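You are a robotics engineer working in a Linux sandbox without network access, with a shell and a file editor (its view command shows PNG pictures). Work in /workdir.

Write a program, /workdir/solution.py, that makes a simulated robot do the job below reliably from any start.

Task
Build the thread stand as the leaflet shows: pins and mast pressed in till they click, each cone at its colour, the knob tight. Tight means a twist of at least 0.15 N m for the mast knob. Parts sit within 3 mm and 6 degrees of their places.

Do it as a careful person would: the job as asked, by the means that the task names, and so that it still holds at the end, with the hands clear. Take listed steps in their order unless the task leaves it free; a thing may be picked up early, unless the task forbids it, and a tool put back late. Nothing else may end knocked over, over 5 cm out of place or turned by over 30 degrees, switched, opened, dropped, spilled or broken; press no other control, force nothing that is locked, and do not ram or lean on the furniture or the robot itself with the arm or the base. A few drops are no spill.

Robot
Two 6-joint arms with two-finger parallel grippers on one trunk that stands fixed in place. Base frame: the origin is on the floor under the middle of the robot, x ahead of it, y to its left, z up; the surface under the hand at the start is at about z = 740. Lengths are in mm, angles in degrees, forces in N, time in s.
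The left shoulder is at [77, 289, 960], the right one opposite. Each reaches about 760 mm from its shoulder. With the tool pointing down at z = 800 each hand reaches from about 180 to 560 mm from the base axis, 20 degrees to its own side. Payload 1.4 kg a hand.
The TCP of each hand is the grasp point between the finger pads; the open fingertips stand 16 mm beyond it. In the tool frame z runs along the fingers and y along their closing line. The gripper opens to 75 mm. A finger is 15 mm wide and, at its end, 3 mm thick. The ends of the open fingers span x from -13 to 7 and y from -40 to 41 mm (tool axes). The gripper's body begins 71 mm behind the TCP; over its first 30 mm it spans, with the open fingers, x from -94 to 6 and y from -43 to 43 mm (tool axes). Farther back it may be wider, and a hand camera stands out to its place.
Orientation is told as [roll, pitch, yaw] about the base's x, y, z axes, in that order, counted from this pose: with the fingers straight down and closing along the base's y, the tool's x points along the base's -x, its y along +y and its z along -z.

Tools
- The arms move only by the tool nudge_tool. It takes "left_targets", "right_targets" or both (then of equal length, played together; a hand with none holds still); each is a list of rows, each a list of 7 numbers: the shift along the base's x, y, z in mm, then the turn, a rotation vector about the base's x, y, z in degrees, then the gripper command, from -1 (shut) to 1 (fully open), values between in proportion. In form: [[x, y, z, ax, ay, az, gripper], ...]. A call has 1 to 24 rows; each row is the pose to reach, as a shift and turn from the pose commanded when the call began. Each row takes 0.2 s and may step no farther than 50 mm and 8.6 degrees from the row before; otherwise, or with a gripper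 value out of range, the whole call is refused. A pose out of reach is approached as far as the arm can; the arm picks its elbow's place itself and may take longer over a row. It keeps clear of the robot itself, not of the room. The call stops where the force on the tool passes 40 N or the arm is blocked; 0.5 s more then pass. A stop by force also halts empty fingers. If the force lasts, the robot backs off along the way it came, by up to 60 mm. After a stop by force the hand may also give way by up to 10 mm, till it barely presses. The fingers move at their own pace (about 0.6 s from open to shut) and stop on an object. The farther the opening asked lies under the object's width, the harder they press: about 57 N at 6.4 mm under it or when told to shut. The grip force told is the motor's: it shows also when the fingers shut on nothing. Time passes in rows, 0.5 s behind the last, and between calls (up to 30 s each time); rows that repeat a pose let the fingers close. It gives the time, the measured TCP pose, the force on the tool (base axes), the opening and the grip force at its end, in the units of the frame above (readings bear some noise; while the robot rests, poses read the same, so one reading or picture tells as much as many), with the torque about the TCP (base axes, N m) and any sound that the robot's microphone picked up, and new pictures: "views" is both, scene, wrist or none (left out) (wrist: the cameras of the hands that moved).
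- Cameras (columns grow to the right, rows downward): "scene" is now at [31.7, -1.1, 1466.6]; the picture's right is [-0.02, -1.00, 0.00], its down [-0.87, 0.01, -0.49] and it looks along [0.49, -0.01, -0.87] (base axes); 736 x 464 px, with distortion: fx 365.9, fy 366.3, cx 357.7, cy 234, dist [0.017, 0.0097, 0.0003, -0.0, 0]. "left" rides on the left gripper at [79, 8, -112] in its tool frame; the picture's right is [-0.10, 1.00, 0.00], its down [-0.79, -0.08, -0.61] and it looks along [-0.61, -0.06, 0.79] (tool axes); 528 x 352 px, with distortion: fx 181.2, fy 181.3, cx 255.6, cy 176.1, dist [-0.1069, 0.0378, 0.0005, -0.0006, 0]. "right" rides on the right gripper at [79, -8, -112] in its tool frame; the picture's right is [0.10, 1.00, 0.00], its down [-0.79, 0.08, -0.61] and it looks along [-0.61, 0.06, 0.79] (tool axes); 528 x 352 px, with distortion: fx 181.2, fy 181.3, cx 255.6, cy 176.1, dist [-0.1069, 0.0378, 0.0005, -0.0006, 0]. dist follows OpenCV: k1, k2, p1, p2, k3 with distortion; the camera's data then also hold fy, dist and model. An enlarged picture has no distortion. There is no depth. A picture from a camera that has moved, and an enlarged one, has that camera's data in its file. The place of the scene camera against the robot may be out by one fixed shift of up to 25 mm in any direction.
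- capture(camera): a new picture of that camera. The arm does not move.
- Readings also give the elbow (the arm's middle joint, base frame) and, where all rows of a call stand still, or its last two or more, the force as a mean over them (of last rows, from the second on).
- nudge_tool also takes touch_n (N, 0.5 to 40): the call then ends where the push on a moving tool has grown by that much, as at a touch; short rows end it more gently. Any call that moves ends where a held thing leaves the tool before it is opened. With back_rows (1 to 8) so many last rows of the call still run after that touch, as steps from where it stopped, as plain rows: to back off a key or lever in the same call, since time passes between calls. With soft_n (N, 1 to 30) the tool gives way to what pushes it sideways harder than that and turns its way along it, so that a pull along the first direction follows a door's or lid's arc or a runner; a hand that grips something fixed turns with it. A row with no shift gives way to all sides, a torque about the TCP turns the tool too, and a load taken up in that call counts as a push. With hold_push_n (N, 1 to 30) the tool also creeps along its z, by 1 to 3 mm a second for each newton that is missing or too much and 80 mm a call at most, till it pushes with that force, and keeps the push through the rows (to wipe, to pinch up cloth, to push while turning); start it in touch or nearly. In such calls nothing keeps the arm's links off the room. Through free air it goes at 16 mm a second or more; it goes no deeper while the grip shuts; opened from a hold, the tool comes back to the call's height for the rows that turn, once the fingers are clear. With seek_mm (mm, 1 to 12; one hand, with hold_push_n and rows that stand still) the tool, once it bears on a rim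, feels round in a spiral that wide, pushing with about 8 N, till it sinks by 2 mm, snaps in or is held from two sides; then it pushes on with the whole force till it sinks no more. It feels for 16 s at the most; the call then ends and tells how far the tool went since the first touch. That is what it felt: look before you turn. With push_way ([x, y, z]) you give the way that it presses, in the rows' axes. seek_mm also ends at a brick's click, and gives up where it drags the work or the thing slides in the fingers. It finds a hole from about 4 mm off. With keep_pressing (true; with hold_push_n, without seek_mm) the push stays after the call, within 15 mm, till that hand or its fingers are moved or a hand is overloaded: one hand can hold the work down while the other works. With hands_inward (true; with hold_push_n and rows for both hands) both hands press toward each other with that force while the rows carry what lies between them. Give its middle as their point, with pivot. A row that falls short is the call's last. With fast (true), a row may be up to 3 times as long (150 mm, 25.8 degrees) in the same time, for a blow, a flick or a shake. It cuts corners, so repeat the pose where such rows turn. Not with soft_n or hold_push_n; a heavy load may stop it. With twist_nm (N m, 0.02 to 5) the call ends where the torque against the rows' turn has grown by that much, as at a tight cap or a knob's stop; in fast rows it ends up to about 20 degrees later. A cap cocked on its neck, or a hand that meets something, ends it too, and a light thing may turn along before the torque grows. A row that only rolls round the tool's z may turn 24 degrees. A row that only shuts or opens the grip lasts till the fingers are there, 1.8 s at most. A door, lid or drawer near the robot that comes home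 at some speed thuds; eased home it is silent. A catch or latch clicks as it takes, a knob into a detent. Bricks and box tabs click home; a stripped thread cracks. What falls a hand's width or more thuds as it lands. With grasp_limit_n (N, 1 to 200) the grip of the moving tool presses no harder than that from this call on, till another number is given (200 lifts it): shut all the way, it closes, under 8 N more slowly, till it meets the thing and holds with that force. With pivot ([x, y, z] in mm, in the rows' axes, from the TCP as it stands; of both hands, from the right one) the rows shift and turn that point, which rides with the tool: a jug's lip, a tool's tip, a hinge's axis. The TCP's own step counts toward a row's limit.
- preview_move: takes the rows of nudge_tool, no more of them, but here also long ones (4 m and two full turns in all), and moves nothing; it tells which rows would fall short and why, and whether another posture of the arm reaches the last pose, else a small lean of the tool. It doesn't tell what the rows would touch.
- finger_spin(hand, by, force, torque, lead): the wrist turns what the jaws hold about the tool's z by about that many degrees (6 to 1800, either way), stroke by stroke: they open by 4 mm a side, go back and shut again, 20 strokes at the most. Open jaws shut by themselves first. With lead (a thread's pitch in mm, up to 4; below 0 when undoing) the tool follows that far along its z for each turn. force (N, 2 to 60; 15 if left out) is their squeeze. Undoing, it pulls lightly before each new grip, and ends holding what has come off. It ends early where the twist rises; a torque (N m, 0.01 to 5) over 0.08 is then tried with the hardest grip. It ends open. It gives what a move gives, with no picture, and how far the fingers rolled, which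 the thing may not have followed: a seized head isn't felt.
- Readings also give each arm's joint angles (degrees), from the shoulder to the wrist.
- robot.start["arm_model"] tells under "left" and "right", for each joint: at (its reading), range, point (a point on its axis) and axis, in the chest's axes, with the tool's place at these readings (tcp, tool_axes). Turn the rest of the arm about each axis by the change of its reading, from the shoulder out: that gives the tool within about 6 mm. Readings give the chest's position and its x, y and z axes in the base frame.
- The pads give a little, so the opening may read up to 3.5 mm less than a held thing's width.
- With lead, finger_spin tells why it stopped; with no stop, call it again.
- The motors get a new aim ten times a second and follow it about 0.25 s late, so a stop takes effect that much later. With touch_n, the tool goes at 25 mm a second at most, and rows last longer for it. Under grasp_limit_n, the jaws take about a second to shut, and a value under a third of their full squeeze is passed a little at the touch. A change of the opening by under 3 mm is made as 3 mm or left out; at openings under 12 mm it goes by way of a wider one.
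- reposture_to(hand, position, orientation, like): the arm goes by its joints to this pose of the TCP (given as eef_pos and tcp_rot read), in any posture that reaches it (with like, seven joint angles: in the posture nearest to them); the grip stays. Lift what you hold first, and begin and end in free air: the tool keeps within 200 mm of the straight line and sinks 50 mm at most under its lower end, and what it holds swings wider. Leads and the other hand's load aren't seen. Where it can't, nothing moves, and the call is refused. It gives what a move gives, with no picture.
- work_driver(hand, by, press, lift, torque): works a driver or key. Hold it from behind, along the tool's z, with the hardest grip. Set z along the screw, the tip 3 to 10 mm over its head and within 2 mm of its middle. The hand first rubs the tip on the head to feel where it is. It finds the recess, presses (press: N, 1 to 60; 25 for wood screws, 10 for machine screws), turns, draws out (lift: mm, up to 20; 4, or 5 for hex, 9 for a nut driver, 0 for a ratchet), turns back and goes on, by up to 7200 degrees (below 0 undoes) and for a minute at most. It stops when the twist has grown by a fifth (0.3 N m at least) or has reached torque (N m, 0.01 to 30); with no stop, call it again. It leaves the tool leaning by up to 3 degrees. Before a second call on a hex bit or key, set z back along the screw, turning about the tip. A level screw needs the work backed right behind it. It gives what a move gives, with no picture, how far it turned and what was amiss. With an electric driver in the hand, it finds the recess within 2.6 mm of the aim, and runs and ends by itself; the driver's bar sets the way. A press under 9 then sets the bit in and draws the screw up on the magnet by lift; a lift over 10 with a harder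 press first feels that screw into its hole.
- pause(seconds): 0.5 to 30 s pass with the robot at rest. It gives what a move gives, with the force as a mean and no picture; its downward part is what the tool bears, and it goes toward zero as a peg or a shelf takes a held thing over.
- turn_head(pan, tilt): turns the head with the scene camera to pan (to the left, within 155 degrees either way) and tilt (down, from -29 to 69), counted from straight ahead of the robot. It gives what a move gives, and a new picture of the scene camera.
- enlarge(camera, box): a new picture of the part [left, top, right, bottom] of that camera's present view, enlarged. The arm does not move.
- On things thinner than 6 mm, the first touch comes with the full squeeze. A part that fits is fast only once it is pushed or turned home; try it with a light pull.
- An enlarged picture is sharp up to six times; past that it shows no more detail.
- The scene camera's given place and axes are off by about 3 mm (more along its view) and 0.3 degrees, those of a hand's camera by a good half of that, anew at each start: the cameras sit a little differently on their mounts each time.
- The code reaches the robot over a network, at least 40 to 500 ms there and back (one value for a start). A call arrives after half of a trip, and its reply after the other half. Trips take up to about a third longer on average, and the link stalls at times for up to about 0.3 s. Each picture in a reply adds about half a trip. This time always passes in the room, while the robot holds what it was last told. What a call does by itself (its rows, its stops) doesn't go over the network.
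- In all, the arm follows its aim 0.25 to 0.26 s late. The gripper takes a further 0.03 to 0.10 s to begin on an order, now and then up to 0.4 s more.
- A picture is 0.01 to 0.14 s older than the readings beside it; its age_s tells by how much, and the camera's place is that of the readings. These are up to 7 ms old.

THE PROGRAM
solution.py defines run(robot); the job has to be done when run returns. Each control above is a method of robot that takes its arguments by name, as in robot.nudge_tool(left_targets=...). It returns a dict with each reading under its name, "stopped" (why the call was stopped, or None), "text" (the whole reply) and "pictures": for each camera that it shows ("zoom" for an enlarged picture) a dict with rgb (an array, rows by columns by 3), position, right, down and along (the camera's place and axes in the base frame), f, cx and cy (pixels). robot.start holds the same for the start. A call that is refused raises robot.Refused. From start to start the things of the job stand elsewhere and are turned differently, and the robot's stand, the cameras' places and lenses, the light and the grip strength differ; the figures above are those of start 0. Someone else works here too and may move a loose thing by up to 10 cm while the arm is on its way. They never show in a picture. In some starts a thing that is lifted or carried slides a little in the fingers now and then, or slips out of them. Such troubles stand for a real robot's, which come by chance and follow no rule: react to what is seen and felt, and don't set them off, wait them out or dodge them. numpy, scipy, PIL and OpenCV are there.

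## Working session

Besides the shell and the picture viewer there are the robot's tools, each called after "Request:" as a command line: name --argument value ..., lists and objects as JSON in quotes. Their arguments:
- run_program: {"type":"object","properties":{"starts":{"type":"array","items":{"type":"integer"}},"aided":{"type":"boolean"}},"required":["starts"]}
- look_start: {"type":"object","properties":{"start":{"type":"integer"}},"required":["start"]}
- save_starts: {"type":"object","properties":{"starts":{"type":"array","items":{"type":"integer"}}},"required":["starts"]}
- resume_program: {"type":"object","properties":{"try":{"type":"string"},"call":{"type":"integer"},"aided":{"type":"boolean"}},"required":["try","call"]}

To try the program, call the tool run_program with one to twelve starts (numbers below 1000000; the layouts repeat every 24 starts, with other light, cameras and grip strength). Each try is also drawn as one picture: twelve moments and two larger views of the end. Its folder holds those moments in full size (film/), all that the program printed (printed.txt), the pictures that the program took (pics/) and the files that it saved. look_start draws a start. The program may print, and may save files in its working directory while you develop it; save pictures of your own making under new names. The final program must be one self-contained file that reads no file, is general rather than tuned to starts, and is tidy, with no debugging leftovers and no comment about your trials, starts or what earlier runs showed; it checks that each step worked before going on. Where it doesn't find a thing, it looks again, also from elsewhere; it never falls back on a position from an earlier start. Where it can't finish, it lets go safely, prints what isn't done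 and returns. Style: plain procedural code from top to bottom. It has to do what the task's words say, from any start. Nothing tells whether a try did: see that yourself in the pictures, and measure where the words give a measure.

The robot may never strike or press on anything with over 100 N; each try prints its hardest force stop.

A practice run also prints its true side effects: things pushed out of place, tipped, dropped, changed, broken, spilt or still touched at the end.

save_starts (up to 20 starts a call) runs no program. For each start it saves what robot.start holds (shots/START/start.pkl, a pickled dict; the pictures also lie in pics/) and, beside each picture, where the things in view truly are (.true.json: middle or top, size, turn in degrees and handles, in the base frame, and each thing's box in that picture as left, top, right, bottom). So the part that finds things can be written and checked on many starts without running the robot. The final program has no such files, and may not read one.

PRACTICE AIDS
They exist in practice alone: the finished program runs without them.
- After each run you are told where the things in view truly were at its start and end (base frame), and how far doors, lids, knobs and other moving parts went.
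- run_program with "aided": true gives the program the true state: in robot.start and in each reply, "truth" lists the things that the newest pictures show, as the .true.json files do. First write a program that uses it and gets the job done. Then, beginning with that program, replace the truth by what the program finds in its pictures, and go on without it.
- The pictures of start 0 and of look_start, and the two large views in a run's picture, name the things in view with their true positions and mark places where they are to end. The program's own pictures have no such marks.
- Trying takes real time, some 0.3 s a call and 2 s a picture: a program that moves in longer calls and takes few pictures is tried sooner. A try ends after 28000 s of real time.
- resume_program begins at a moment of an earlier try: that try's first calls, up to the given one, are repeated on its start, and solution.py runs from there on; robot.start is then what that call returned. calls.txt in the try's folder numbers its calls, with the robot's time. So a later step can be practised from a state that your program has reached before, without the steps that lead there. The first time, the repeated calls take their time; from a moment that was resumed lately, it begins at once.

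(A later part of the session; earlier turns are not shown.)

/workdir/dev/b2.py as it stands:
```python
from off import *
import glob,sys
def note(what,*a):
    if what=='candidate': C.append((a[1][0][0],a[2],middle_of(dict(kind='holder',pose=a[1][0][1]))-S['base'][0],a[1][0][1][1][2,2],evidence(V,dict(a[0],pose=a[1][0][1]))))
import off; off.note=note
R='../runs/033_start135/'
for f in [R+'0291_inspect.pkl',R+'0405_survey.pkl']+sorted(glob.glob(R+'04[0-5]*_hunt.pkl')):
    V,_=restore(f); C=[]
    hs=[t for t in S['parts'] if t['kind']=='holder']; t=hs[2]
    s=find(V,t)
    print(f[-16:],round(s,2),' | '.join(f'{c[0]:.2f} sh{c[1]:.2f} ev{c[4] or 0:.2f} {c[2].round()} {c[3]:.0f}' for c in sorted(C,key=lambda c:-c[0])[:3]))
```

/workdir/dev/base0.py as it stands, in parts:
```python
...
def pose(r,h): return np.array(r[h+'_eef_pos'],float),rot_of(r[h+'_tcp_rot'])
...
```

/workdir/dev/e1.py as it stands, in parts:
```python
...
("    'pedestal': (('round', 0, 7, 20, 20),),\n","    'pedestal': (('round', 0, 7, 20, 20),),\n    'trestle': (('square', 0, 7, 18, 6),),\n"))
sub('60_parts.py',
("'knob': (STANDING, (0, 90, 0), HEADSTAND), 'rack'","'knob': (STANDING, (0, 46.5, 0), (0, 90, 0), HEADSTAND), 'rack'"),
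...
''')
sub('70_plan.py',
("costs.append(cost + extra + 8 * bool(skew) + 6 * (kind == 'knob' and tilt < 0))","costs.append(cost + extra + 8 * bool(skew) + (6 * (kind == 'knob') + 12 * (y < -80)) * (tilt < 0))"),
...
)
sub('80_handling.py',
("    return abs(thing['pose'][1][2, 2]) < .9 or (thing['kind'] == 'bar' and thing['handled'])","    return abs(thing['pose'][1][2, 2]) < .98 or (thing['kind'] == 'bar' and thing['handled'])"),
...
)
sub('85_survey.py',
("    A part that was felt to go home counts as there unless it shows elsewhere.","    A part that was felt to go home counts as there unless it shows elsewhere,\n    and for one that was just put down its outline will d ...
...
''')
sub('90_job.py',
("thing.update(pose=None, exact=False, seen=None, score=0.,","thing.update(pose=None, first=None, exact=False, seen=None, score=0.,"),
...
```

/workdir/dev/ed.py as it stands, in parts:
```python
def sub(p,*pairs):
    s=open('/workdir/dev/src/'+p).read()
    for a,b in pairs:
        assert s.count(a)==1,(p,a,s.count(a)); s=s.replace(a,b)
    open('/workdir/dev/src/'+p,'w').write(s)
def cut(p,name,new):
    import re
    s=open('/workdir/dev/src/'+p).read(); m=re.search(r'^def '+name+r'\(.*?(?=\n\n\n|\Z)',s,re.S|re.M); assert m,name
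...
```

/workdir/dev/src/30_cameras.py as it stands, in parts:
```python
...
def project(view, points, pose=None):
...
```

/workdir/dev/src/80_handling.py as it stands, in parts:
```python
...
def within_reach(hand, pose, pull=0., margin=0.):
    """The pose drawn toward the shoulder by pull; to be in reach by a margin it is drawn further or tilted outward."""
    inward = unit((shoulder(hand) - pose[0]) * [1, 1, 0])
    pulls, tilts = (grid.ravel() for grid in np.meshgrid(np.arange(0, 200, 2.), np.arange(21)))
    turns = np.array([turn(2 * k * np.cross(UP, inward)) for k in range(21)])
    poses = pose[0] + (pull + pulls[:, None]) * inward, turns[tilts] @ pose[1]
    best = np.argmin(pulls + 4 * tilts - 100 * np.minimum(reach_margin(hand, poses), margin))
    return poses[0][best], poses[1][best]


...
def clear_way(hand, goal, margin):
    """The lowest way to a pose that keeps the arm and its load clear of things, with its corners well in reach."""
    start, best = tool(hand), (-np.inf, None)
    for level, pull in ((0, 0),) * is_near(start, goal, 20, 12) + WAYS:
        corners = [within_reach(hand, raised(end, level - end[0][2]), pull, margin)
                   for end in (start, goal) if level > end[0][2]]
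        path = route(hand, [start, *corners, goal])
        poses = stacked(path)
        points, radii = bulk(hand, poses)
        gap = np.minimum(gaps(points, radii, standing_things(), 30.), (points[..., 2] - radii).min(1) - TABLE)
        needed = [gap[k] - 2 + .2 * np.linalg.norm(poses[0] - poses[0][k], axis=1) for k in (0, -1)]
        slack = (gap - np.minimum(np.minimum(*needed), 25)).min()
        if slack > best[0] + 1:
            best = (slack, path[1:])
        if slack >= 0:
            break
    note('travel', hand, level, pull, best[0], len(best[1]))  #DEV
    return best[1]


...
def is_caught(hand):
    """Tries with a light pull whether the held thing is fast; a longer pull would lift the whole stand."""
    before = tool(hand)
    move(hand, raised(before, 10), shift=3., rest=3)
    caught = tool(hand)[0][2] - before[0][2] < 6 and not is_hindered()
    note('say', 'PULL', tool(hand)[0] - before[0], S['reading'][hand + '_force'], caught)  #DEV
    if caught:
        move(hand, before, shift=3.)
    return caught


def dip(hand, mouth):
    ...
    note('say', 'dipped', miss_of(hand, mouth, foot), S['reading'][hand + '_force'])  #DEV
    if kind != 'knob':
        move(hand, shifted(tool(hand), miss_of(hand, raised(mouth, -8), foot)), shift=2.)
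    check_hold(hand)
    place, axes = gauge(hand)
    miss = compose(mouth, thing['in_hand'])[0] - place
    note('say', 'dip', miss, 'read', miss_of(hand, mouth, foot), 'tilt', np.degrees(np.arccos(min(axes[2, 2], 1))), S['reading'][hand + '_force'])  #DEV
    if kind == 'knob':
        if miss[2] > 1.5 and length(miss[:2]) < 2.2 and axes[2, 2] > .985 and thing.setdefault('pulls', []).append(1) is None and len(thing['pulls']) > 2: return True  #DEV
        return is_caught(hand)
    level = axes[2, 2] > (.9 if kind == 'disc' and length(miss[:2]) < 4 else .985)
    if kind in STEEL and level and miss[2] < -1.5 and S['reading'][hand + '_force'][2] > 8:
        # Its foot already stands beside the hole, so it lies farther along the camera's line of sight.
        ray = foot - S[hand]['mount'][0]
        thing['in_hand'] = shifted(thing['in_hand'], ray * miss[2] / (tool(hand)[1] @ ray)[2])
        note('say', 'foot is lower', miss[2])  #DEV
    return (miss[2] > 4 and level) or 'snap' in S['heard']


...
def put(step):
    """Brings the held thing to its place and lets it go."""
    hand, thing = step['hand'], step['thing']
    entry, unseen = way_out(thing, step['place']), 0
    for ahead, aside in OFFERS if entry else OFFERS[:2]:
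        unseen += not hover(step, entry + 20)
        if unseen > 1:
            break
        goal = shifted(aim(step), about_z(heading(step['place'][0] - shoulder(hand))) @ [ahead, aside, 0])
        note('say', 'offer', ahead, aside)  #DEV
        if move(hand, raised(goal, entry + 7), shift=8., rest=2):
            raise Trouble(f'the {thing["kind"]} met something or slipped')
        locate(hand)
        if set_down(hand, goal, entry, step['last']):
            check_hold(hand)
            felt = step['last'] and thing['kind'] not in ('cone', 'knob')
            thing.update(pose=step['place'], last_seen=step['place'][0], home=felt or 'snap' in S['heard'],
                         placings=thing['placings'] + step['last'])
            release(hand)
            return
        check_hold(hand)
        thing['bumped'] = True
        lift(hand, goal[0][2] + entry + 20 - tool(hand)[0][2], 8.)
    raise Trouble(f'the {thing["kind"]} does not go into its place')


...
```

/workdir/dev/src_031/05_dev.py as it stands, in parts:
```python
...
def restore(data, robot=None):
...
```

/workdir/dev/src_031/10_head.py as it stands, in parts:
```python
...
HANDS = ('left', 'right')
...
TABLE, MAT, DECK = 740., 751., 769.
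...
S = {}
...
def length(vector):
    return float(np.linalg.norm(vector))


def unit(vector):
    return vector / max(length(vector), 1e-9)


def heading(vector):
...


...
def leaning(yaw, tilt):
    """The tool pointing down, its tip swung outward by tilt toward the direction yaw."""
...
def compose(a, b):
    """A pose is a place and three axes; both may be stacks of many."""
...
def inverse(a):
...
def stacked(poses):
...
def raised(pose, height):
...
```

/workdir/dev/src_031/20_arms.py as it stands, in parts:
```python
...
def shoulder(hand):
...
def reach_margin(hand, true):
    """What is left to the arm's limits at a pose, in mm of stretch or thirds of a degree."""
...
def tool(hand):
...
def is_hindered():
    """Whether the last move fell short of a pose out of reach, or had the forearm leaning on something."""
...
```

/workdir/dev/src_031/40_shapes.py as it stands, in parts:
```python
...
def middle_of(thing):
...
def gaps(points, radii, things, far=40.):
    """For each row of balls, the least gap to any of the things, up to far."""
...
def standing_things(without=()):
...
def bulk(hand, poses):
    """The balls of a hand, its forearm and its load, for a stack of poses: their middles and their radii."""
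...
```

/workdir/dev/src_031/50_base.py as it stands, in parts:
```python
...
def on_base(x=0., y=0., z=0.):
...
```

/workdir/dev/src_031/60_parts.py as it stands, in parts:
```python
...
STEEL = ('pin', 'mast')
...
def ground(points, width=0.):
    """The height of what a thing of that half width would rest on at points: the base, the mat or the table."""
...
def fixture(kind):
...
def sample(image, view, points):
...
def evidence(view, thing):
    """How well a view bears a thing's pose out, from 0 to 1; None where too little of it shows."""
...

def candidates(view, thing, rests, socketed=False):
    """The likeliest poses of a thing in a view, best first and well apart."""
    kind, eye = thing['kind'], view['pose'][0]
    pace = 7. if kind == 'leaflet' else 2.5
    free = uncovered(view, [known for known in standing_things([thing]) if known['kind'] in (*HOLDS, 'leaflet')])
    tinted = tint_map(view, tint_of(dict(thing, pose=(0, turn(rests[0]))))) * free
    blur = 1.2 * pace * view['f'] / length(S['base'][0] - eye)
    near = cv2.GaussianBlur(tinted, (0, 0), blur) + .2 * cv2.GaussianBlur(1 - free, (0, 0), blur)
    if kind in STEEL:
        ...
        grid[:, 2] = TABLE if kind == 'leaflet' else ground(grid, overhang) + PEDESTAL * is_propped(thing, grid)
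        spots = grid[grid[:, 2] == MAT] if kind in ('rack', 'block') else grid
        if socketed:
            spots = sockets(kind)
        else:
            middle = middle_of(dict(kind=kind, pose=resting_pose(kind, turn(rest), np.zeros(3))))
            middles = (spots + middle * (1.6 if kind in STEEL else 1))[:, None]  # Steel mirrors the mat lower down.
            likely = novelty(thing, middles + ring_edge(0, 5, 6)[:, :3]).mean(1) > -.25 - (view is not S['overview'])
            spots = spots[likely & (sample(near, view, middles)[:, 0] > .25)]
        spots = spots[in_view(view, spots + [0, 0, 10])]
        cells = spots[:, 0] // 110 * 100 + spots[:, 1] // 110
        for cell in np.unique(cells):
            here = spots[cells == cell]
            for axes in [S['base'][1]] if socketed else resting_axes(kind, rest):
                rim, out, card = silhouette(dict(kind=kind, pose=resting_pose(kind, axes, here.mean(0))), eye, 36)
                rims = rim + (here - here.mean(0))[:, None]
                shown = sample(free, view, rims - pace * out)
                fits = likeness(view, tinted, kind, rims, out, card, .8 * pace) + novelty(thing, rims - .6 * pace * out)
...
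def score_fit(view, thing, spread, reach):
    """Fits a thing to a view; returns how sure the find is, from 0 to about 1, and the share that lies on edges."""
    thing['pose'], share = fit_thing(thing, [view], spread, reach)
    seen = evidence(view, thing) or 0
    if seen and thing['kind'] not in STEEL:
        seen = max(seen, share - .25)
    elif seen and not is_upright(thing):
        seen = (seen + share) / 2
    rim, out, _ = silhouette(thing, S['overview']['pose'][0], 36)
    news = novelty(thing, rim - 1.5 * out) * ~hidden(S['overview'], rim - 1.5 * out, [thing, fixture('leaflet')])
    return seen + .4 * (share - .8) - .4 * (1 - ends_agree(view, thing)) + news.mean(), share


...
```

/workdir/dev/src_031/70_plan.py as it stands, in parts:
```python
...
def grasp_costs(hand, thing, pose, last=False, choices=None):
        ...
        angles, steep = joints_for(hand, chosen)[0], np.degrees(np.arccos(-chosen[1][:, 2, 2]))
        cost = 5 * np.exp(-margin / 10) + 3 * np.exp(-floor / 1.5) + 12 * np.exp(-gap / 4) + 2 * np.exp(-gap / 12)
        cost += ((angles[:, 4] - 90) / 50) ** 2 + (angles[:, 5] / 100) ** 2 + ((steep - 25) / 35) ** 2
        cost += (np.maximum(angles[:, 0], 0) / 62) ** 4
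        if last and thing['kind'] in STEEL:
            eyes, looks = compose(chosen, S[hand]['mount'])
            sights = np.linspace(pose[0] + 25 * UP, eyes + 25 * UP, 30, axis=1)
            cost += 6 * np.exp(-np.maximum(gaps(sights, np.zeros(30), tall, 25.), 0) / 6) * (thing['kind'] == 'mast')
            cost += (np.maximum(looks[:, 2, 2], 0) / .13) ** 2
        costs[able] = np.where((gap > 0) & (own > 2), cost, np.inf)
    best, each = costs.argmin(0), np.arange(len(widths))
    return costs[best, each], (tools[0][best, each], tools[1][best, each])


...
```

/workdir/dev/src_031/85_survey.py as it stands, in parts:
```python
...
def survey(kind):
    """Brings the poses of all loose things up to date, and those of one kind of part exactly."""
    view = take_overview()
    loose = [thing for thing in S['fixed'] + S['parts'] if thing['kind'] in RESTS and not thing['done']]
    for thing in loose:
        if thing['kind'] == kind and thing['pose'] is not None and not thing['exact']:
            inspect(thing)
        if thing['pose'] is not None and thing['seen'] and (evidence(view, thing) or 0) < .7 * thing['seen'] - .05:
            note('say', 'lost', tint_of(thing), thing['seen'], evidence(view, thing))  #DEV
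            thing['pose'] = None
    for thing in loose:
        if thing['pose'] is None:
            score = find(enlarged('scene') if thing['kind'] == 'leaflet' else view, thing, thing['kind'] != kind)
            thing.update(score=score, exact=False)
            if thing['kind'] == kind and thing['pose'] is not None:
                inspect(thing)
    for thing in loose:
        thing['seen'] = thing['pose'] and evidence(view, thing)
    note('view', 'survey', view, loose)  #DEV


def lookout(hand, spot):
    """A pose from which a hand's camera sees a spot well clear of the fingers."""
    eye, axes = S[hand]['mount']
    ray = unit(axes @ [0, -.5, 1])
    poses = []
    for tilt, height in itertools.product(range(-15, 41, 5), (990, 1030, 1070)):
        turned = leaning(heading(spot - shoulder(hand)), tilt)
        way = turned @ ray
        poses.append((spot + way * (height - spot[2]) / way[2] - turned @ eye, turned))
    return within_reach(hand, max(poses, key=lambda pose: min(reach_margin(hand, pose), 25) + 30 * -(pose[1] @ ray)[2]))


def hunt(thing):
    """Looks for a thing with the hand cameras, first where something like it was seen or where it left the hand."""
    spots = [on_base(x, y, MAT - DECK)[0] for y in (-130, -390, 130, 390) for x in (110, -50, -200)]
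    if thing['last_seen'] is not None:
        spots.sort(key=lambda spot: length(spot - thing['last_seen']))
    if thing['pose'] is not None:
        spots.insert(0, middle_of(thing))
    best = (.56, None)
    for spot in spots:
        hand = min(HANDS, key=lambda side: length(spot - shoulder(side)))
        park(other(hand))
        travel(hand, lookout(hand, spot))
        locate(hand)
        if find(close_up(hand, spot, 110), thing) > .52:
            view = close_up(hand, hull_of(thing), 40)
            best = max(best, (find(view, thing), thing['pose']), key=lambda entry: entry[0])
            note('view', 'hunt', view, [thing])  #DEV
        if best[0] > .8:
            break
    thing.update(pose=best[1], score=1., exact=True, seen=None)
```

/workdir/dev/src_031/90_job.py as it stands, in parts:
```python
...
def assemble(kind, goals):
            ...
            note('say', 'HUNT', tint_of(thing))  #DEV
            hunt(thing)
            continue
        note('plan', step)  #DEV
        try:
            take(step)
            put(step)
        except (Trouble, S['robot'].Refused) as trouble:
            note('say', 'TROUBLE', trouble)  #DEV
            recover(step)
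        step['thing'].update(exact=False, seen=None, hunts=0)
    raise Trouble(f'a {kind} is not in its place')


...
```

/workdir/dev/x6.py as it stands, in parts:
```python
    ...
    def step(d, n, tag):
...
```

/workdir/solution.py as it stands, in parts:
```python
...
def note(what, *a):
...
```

```bash
cd /workdir/dev; cp -r src src_033; cat > e40.py <<'E'
from ed import *
sub('80_handling.py',
("""    caught = tool(hand)[0][2] - before[0][2] < 6 and not is_hindered()
""","""    caught = tool(hand)[0][2] - before[0][2] < 6 and S['reading'][hand + '_force'][2] < -4.5
"""),
("""        if miss[2] > 1.5 and length(miss[:2]) < 2.2 and axes[2, 2] > .985 and thing.setdefault('pulls', []).append(1) is None and len(thing['pulls']) > 2: return True  #DEV
        return is_caught(hand)
""","""        return (miss[2] > 1 and length(miss[:2]) < 2.7 and axes[2, 2] > .985) or is_caught(hand)
"""),
("""            felt = step['last'] and thing['kind'] not in ('cone', 'knob')
""","""            felt = step['last'] and thing['kind'] in (*STEEL, 'disc', 'holder')
"""),
('''    """The pose drawn toward the shoulder by pull; to be in reach by a margin it is drawn further or tilted outward."""
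    inward = unit((shoulder(hand) - pose[0]) * [1, 1, 0])
    pulls, tilts = (grid.ravel() for grid in np.meshgrid(np.arange(0, 200, 2.), np.arange(21)))
''','''    """The pose drawn toward the shoulder by pull; to be in reach by a margin it goes in or out, or tilts outward."""
    inward = unit((shoulder(hand) - pose[0]) * [1, 1, 0])
    pulls, tilts = (grid.ravel() for grid in np.meshgrid(np.arange(-160, 200, 2.), np.arange(21)))
'''),
("np.argmin(pulls + 4 * tilts","np.argmin(np.abs(pulls) + 4 * tilts"),
("""        slack = (gap - np.minimum(np.minimum(*needed), 25)).min()
""","""        slack = min([(gap - np.minimum(np.minimum(*needed), 25)).min()] + [reach_margin(hand, at) for at in corners])
"""))
sub('70_plan.py',
("""            cost += (np.maximum(looks[:, 2, 2], 0) / .13) ** 2
""","""            foot = compose(inverse((eyes, looks)), pose)[0]
            cost += (np.maximum(looks[:, 2, 2], 0) / .13) ** 2 + (np.maximum(-foot[:, 1] / foot[:, 2] - .8, 0) / .05) ** 2
"""))
sub('60_parts.py',
("""        seen = max(seen, share - .25)
""","""        seen = max(seen, share - (.12 if thing['kind'] in ('bar', 'holder') else .25))
"""),
('''def candidates(view''','''def can_be_at(thing, spots):
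    """At which spots a thing can be: not behind the leaflet, and on the base only if a hand has taken it there."""
    leaflet, possible = fixture('leaflet'), (ground(spots) < DECK) | thing['handled']
    if leaflet['pose'] is None or thing is leaflet:
        return possible
    behind, aside, _ = ((spots - leaflet['pose'][0]) @ leaflet['pose'][1]).T
    return possible & ((behind < -5) | (np.abs(aside) > 215))


def candidates(view'''),
("""            spots = spots[likely & (sample(near, view, middles)[:, 0] > .25)]
""","""            spots = spots[likely & can_be_at(thing, spots) & (sample(near, view, middles)[:, 0] > .25)]
"""))
sub('85_survey.py',
("""        thing['seen'] = thing['pose'] and evidence(view, thing)
""","""        thing['seen'] = thing['pose'] and evidence(view, thing)
        if thing['last_seen'] is None and thing['pose'] is not None:
            thing['last_seen'] = middle_of(thing)
"""),
("""    thing.update(pose=best[1], score=1., exact=True, seen=None)""",
"""    thing.update(pose=best[1], score=1., exact=thing['kind'] != 'bar', seen=None)"""),
('''or where it left the hand."""''','''or where it left the hand.

    The bar is too long to show whole to a hand's camera, so the head's has to confirm it.
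    """'''))
cut('85_survey.py','lookout','''def lookout(hand, spot):
    """A pose clear of things from which a hand's camera sees a spot well beside the fingers."""
    eye, axes = S[hand]['mount']
    ray = unit(axes @ [0, -.5, 1])
    poses = []
    for tilt, height in itertools.product(range(-15, 41, 5), (990, 1030, 1070, 1110)):
        turned = leaning(heading(spot - shoulder(hand)), tilt)
        way = turned @ ray
        poses.append((spot + way * (height - spot[2]) / way[2] - turned @ eye, turned))
    reachable = stacked([within_reach(hand, pose, margin=10.) for pose in poses])
    room = gaps(*bulk(hand, reachable), standing_things(), 25.)
    moved = np.linalg.norm(reachable[0] - stacked(poses)[0], axis=1)
    best = np.argmax(4 * room - moved - 30 * (reachable[1] @ ray)[:, 2])
    return reachable[0][best], reachable[1][best]
''')
E
python3 e40.py; cat ed.py; awk 'length>120 && !/#DEV/ {print FILENAME": "FNR": "length}' src/[1-9]*.py; python3 b2.py; cat mock.py | head -60
```

```text
def sub(p,*pairs):
    s=open('/workdir/dev/src/'+p).read()
    for a,b in pairs:
        assert s.count(a)==1,(p,a,s.count(a)); s=s.replace(a,b)
    open('/workdir/dev/src/'+p,'w').write(s)
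def cut(p,name,new):
    import re
    s=open('/workdir/dev/src/'+p).read(); m=re.search(r'^def '+name+r'\(.*?(?=\n\n\n|\Z)',s,re.S|re.M); assert m,name
    open('/workdir/dev/src/'+p,'w').write((s[:m.start()]+new.strip('\n')+s[m.end():]).rstrip('\n')+'\n')
src/70_plan.py: 111: 122
0291_inspect.pkl 0.51 0.50 sh0.41 ev0.00 [-148. -393.  -18.] -0 | 0.50 sh0.28 ev0.00 [-141. -402.  -18.] -0 | 0.48 sh0.49 ev0.00 [-147. -397.  -18.] -0
/0405_survey.pkl 0.8 0.80 sh0.62 ev0.00 [-138. -403.  -18.] -0 | 0.76 sh0.65 ev0.00 [-144. -399.  -18.] -0 | 0.72 sh0.47 ev0.00 [-152. -393.  -14.] -1
35/0412_hunt.pkl 0.0 -0.01 sh0.20 ev0.10 [ 37. -27.  -3.] -1 | -0.10 sh0.17 ev0.00 [  39. -146.   -7.] -0 | -0.16 sh0.17 ev0.00 [37. 23. -7.] -0
35/0416_hunt.pkl 0.0 0.32 sh0.55 ev0.00 [-53.  11.  -7.] -0 | -0.02 sh0.20 ev0.00 [  30. -160.   -7.] -0 | -0.14 sh0.46 ev0.00 [  38. -147.   -7.] -0
35/0423_hunt.pkl 0.0 0.32 sh0.32 ev0.00 [ 197. -223.  -18.] -0 | 0.26 sh0.31 ev0.31 [ 180. -175.  -18.] -0 | 0.25 sh0.18 ev0.00 [ 194. -210.  -18.] -0
35/0430_hunt.pkl 0.81 0.81 sh0.89 ev1.00 [-155. -395.  -14.] 1 | 0.26 sh0.33 ev0.00 [-158. -392.  -18.] -0 | 0.20 sh0.46 ev0.00 [-152. -390.  -18.] -0
35/0435_hunt.pkl 0.0 -0.12 sh0.15 ev0.00 [ 36. 144.  -7.] -0 | -0.17 sh0.36 ev0.00 [41. 63. -7.] -0 | -0.20 sh0.10 ev0.00 [ 41. 110.  -7.] -0
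35/0439_hunt.pkl 0.0 -0.04 sh0.17 ev0.00 [-55. 146.  -7.] -0 | -0.06 sh0.16 ev0.00 [38. 83. -7.] -0 | -0.11 sh0.16 ev0.00 [ 38. 139.  -7.] -0
35/0443_hunt.pkl 0.0 -0.12 sh0.21 ev0.00 [  0. 160.  -7.] -0 | -0.13 sh0.19 ev0.00 [ 32. 147.  -3.] 1 | -0.20 sh0.11 ev0.00 [ 40. 144.  -7.] -0
35/0458_hunt.pkl 0.0 -0.02 sh0.76 ev0.00 [ 281. -225.  -18.] -0 | -0.09 sh0.58 ev0.00 [ 279. -226.  -18.] -0 | -0.10 sh0.56 ev0.00 [ 277. -225.  -14.] 1
"""perfect-kinematics mock: exercises planning and motion code without pictures"""
import p1, off
from p1 import *
G=off.__dict__; YAW=[]; TW=[]
class Mock:
    Refused=Exception
    def __init__(s): s.cmd={h:reading(h) for h in HANDS}; s.r=dict(S['reading']); s.rows=0; s.calls=0; s.low=99
    def nudge_tool(s,views=None,**kw):
        h='left' if 'left_targets' in kw else 'right'; rows=np.array(kw[h+'_targets']); assert 1<=len(rows)<=24
        prev=s.cmd[h]
        for row in rows:
            p=displaced(s.cmd[h],row[:6]); d=difference(p,prev); assert length(d[:3])<=50 and length(d[3:])<=8.6,d; prev=p
            m=reach_margin(h,p)
            if m<-5 and m<s.low: s.low=m; print('    out of reach',h,p[0],m,joints_for(h,p))
        s.cmd[h]=p; R=p[1]@DOWN; s.rows+=len(rows); s.calls+=1
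        s.r[h+'_eef_pos']=p[0]; s.r[h+'_tcp_rot']=np.degrees([np.arctan2(R[2,1],R[2,2]),-np.arcsin(R[2,0]),np.arctan2(R[1,0],R[0,0])])
        w=37.5*(rows[-1][6]+1); s.r[h+'_gripper_width']=w if w>0 else S['w']-1
        s.r.update(stopped=None,text='heard: snap' if S[h]['holds'] and S[h]['holds']['kind'] in STEEL and held_pose(h,p)[0][2]<759 else ''); return dict(s.r)
def nt(what,*a):
    if what=='travel' and (a[3]<0 or V): print('    travel',*a)
    if what=='say' and a[0] in('TROUBLE','replan'): print('   ',*a)
    if what=='plan': S['w']=a[0]['width']; print('  ',tint_of(a[0]['thing']),desc(a[0]),end='\n' if V else '')
def sv(kind):
    for h in HANDS: park(h)
def hunt_(t): raise Trouble('hunt '+t['kind'])
G.update(uncovered=lambda *a:np.ones((9,9),np.float32),find_mount=lambda *a:None,note=nt,locate=lambda h,l=False:dict(located=True),measure_held=lambda h,l=False:True,sight=lambda *a:None,bar_turn=lambda:YAW.pop() if YAW else 0,knob_height=lambda:0,twist=lambda h:(TW.append(1),.5*(len(TW)>40))[1],balance=lambda v:S['grey'].update(left=1,right=1),close_up=lambda *a:None,fit_thing=lambda t,*a:(t['pose'],1),evidence=lambda *a:1,survey=sv,hunt=hunt_,JOINT_PLAY=np.zeros(6))
V='v' in sys.argv
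if __name__=='__main__':
  for n in [int(a) for a in sys.argv[1:] if a!='v']:
    world(n); S.update(grey={},heard='',vacant=1.,overview=None); S['robot']=m=Mock(); print('==',n); t0=time.time()
    for t in S['parts']: t.update(score=1,view=None)
    for h in HANDS: park(h); calibrate(h)
    try:
        assemble('pin',[(None,on_base(0,y,-12)) for y in PIN_HOLES])
        assemble('disc',[(None,on_base(0,y,0)) for y in PIN_HOLES[::-1]])
        assemble('holder',[(None,on_base(0,y,4.8)) for y in PIN_HOLES])
        assemble('cone',[(c,on_base(0,y,4.8)) for c,y in zip(S['labels'],PIN_HOLES)][::-1])
        assemble('mast',[(None,on_base(0,0,-12))]); assemble('bar',[(None,on_base(0,0,148.3))]); YAW[:]=[0,0,0,-5,-5,0,5]; TW.clear(); S['w']=25; fasten_knob()
    except Trouble as e: print('TROUBLE',e)
    print('\n  rows',m.rows,'calls',m.calls,'cpu',round(time.time()-t0))
```

```bash
cd /workdir/dev; cat > e41.py <<'E'
from ed import *
sub('70_plan.py',
("""            foot = compose(inverse((eyes, looks)), pose)[0]
            cost += (np.maximum(looks[:, 2, 2], 0) / .13) ** 2 + (np.maximum(-foot[:, 1] / foot[:, 2] - .8, 0) / .05) ** 2
""","""            _, down, along = compose(inverse((eyes, looks)), pose)[0].T
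            cost += (np.maximum(looks[:, 2, 2], 0) / .13) ** 2 + (np.maximum(-down / along - .8, 0) / .05) ** 2
"""))
E
python3 e41.py; nproc; (for g in "0 1 2 3 4 5" "6 7 8 9 10 11" "12 13 14 15 16 17" "18 19 20 21 22 23"; do OMP_NUM_THREADS=1 timeout 560 python3 mock.py $g > /tmp/mock_${g%% *}.txt 2>&1 & done; wait); cat /tmp/mock_{0,6,12,18}.txt | grep -o -E "^== [0-9]+|TROUBLE.*|out of reach.*|travel .*|mast [^|]{0,70}|rows [0-9]+ calls [0-9]+ cpu [0-9]+|Error.*" | cut -c1-150
```

```text
2
```

```bash
cd /workdir/dev; cat > b5.py <<'E'
from off import *
import time
v,_=restore('../runs/033_start133/0980_survey.pkl')
for y in (-130,-390,130,390,0):
  for x in (110,-50,-200):
    spot=on_base(x,y,MAT-DECK)[0]; hand=min(HANDS,key=lambda s:length(spot-shoulder(s)))
    t0=time.time(); p=lookout(hand,spot); cam=compose(p,S[hand]['mount'])
    print(x,y,hand,p[0],'margin',round(reach_margin(hand,p)),'gap',gaps(*bulk(hand,stacked([p])),standing_things(),60.).round(),'px',project(S[hand]['lens'],[spot],cam)[0].round(),'dist',round(length(cam[0]-spot)),round(time.time()-t0,2))
# the carry that fell short
v,t=restore('../runs/033_start133/0599_held.pkl')
goal=within_reach('right',raised(compose(on_base(0,0,-12),inverse(t['in_hand'])),32))
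path=clear_way('right',goal,10); print([int(reach_margin('right',p)) for p in path])
E
python3 b5.py
```

```text
110 -130 right [ 469.6 -110.9 1031.1] margin 12 gap [60.] px [256.  83.] dist 417 0.13
-50 -130 right [399.5 -67.7 963.6] margin 11 gap [31.] px [256.  83.] dist 330 0.13
-200 -130 right [283.9 -23.2 863.4] margin 28 gap [52.] px [256.  88.] dist 239 0.13
110 -390 right [ 533.3 -325.4  941.3] margin 11 gap [60.] px [256.  88.] dist 311 0.13
-50 -390 right [ 457.6 -330.7  863.4] margin 15 gap [60.] px [256.  81.] dist 235 0.13
-200 -390 right [ 322.  -338.4  938.5] margin 13 gap [60.] px [256.  79.] dist 315 0.13
110 130 left [548.  188.  901.7] margin 24 gap [57.] px [256.  88.] dist 266 0.14
-50 130 left [407.6 184.7 997.3] margin 10 gap [59.] px [255.  83.] dist 364 0.15
-200 130 left [294.  158.5 865.2] margin 83 gap [31.] px [256.  88.] dist 239 0.22
110 390 left [550.7 442.5 901.7] margin 15 gap [60.] px [256.  88.] dist 266 0.25
-50 390 left [460.7 471.3 860.6] margin 16 gap [60.] px [254.  73.] dist 231 0.17
-200 390 left [295.9 479.6 865.2] margin 76 gap [60.] px [256.  88.] dist 239 0.15
110 0 left [530.   69.6 911.3] margin 18 gap [43.] px [256.  88.] dist 279 0.15
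-50 0 left [395.3  59.2 964.7] margin 26 gap [35.] px [256.  88.] dist 332 0.15
-200 0 left [279.2  14.6 865.2] margin 50 gap [58.] px [256.  88.] dist 239 0.15
travel right 1070 40 0.582388240893529 22
[59, 49, 39, 29, 20, 10, 11, 13, 15, 17, 18, 20, 22, 24, 19, 10, 14, 17, 21, 26, 30, 35]
```

```bash
cd /workdir/dev; wc -c /tmp/mock_*.txt; (for g in "10" "14"; do OMP_NUM_THREADS=1 timeout 400 python3 -u mock.py $g v > /tmp/mock_${g%% *}.txt 2>&1 & done; wait); grep -E "==|TROUBLE|out of reach|mast|rows|Error" /tmp/mock_10.txt /tmp/mock_14.txt | cut -c1-220; tail -3 /tmp/mock_10.txt
```

```text
0 /tmp/mock_0.txt
0 /tmp/mock_12.txt
0 /tmp/mock_18.txt
0 /tmp/mock_6.txt
0 total
/tmp/mock_10.txt:== 10
/tmp/mock_10.txt:   mast L15(t38m64>t38m78)
/tmp/mock_10.txt:  rows 4175 calls 570 cpu 66
/tmp/mock_14.txt:== 14
/tmp/mock_14.txt:   mast L15(t38m64>t38m78)
/tmp/mock_14.txt:  rows 4218 calls 573 cpu 60
    travel left 1020 0 2.0 19

  rows 4175 calls 570 cpu 66
```

```bash
cd /workdir/dev; cat > e42.py <<'E'
from ed import *
sub('90_job.py',
("""            note('say', 'TROUBLE', trouble)  #DEV
""","""            note('say', 'TROUBLE', trouble)  #DEV
            print(f'Trying again: {trouble}.')
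"""))
E
python3 e42.py; cat build.sh; ./build.sh final; cd ..; python3 -m pyflakes solution.py 2>&1 | head; awk 'length>120' solution.py | wc -l; grep -n -E "DEV|note\(|Spy|truth|open\(|pickle" solution.py; wc -l solution.py; python3 -c "
import ast;src=open('solution.py').read();t=ast.parse(src)
import re
for n in t.body:
    if isinstance(n,ast.FunctionDef) and len(re.findall(r'\b'+n.name+r'\b',src))<2: print('unused',n.name)
    if isinstance(n,ast.Assign):
        for x in ast.walk(n.targets[0]):
            if isinstance(x,ast.Name) and len(re.findall(r'\b'+x.id+r'\b',src))<2: print('unused',x.id)
"; grep -n -B3 -A1 "^def true_camera" solution.py; cp solution.py dev/final_034.py; cp -r dev/src dev/src_034
```

```text
#!/bin/bash
# build.sh main.py : dev build;  build.sh final : clean build
cd /workdir/dev
if [ "$1" = final ]; then cat src/[1-9]*.py | grep -v '#DEV' > ../solution.py
else cat src/10_head.py src/05_dev.py $(ls src/[2-9]*.py) "$@" > ../solution.py; fi
python3 -m py_compile ../solution.py; rm -rf ../__pycache__
python3.13: No module named pyflakes
0
2428 solution.py
350-
351-
352-
353:def true_camera(picture, camera):
354-    """A camera's true pose, as far as that is known."""
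```

```bash
cd /workdir/dev; python3 - <<'E'
import re
p='src/30_cameras.py'; s=open(p).read(); s=re.sub(r'\n{4,}','\n\n\n',s); open(p,'w').write(s)
E
./build.sh final; python3 - <<'E'
import re
s=open('/workdir/solution.py').read(); print(len(re.findall(r'\n{4,}',s)), len(s.split('\n')))
E
cp ../solution.py final_034.py; rm -r src_034; cp -r src src_034
```

```text
0 2427
```

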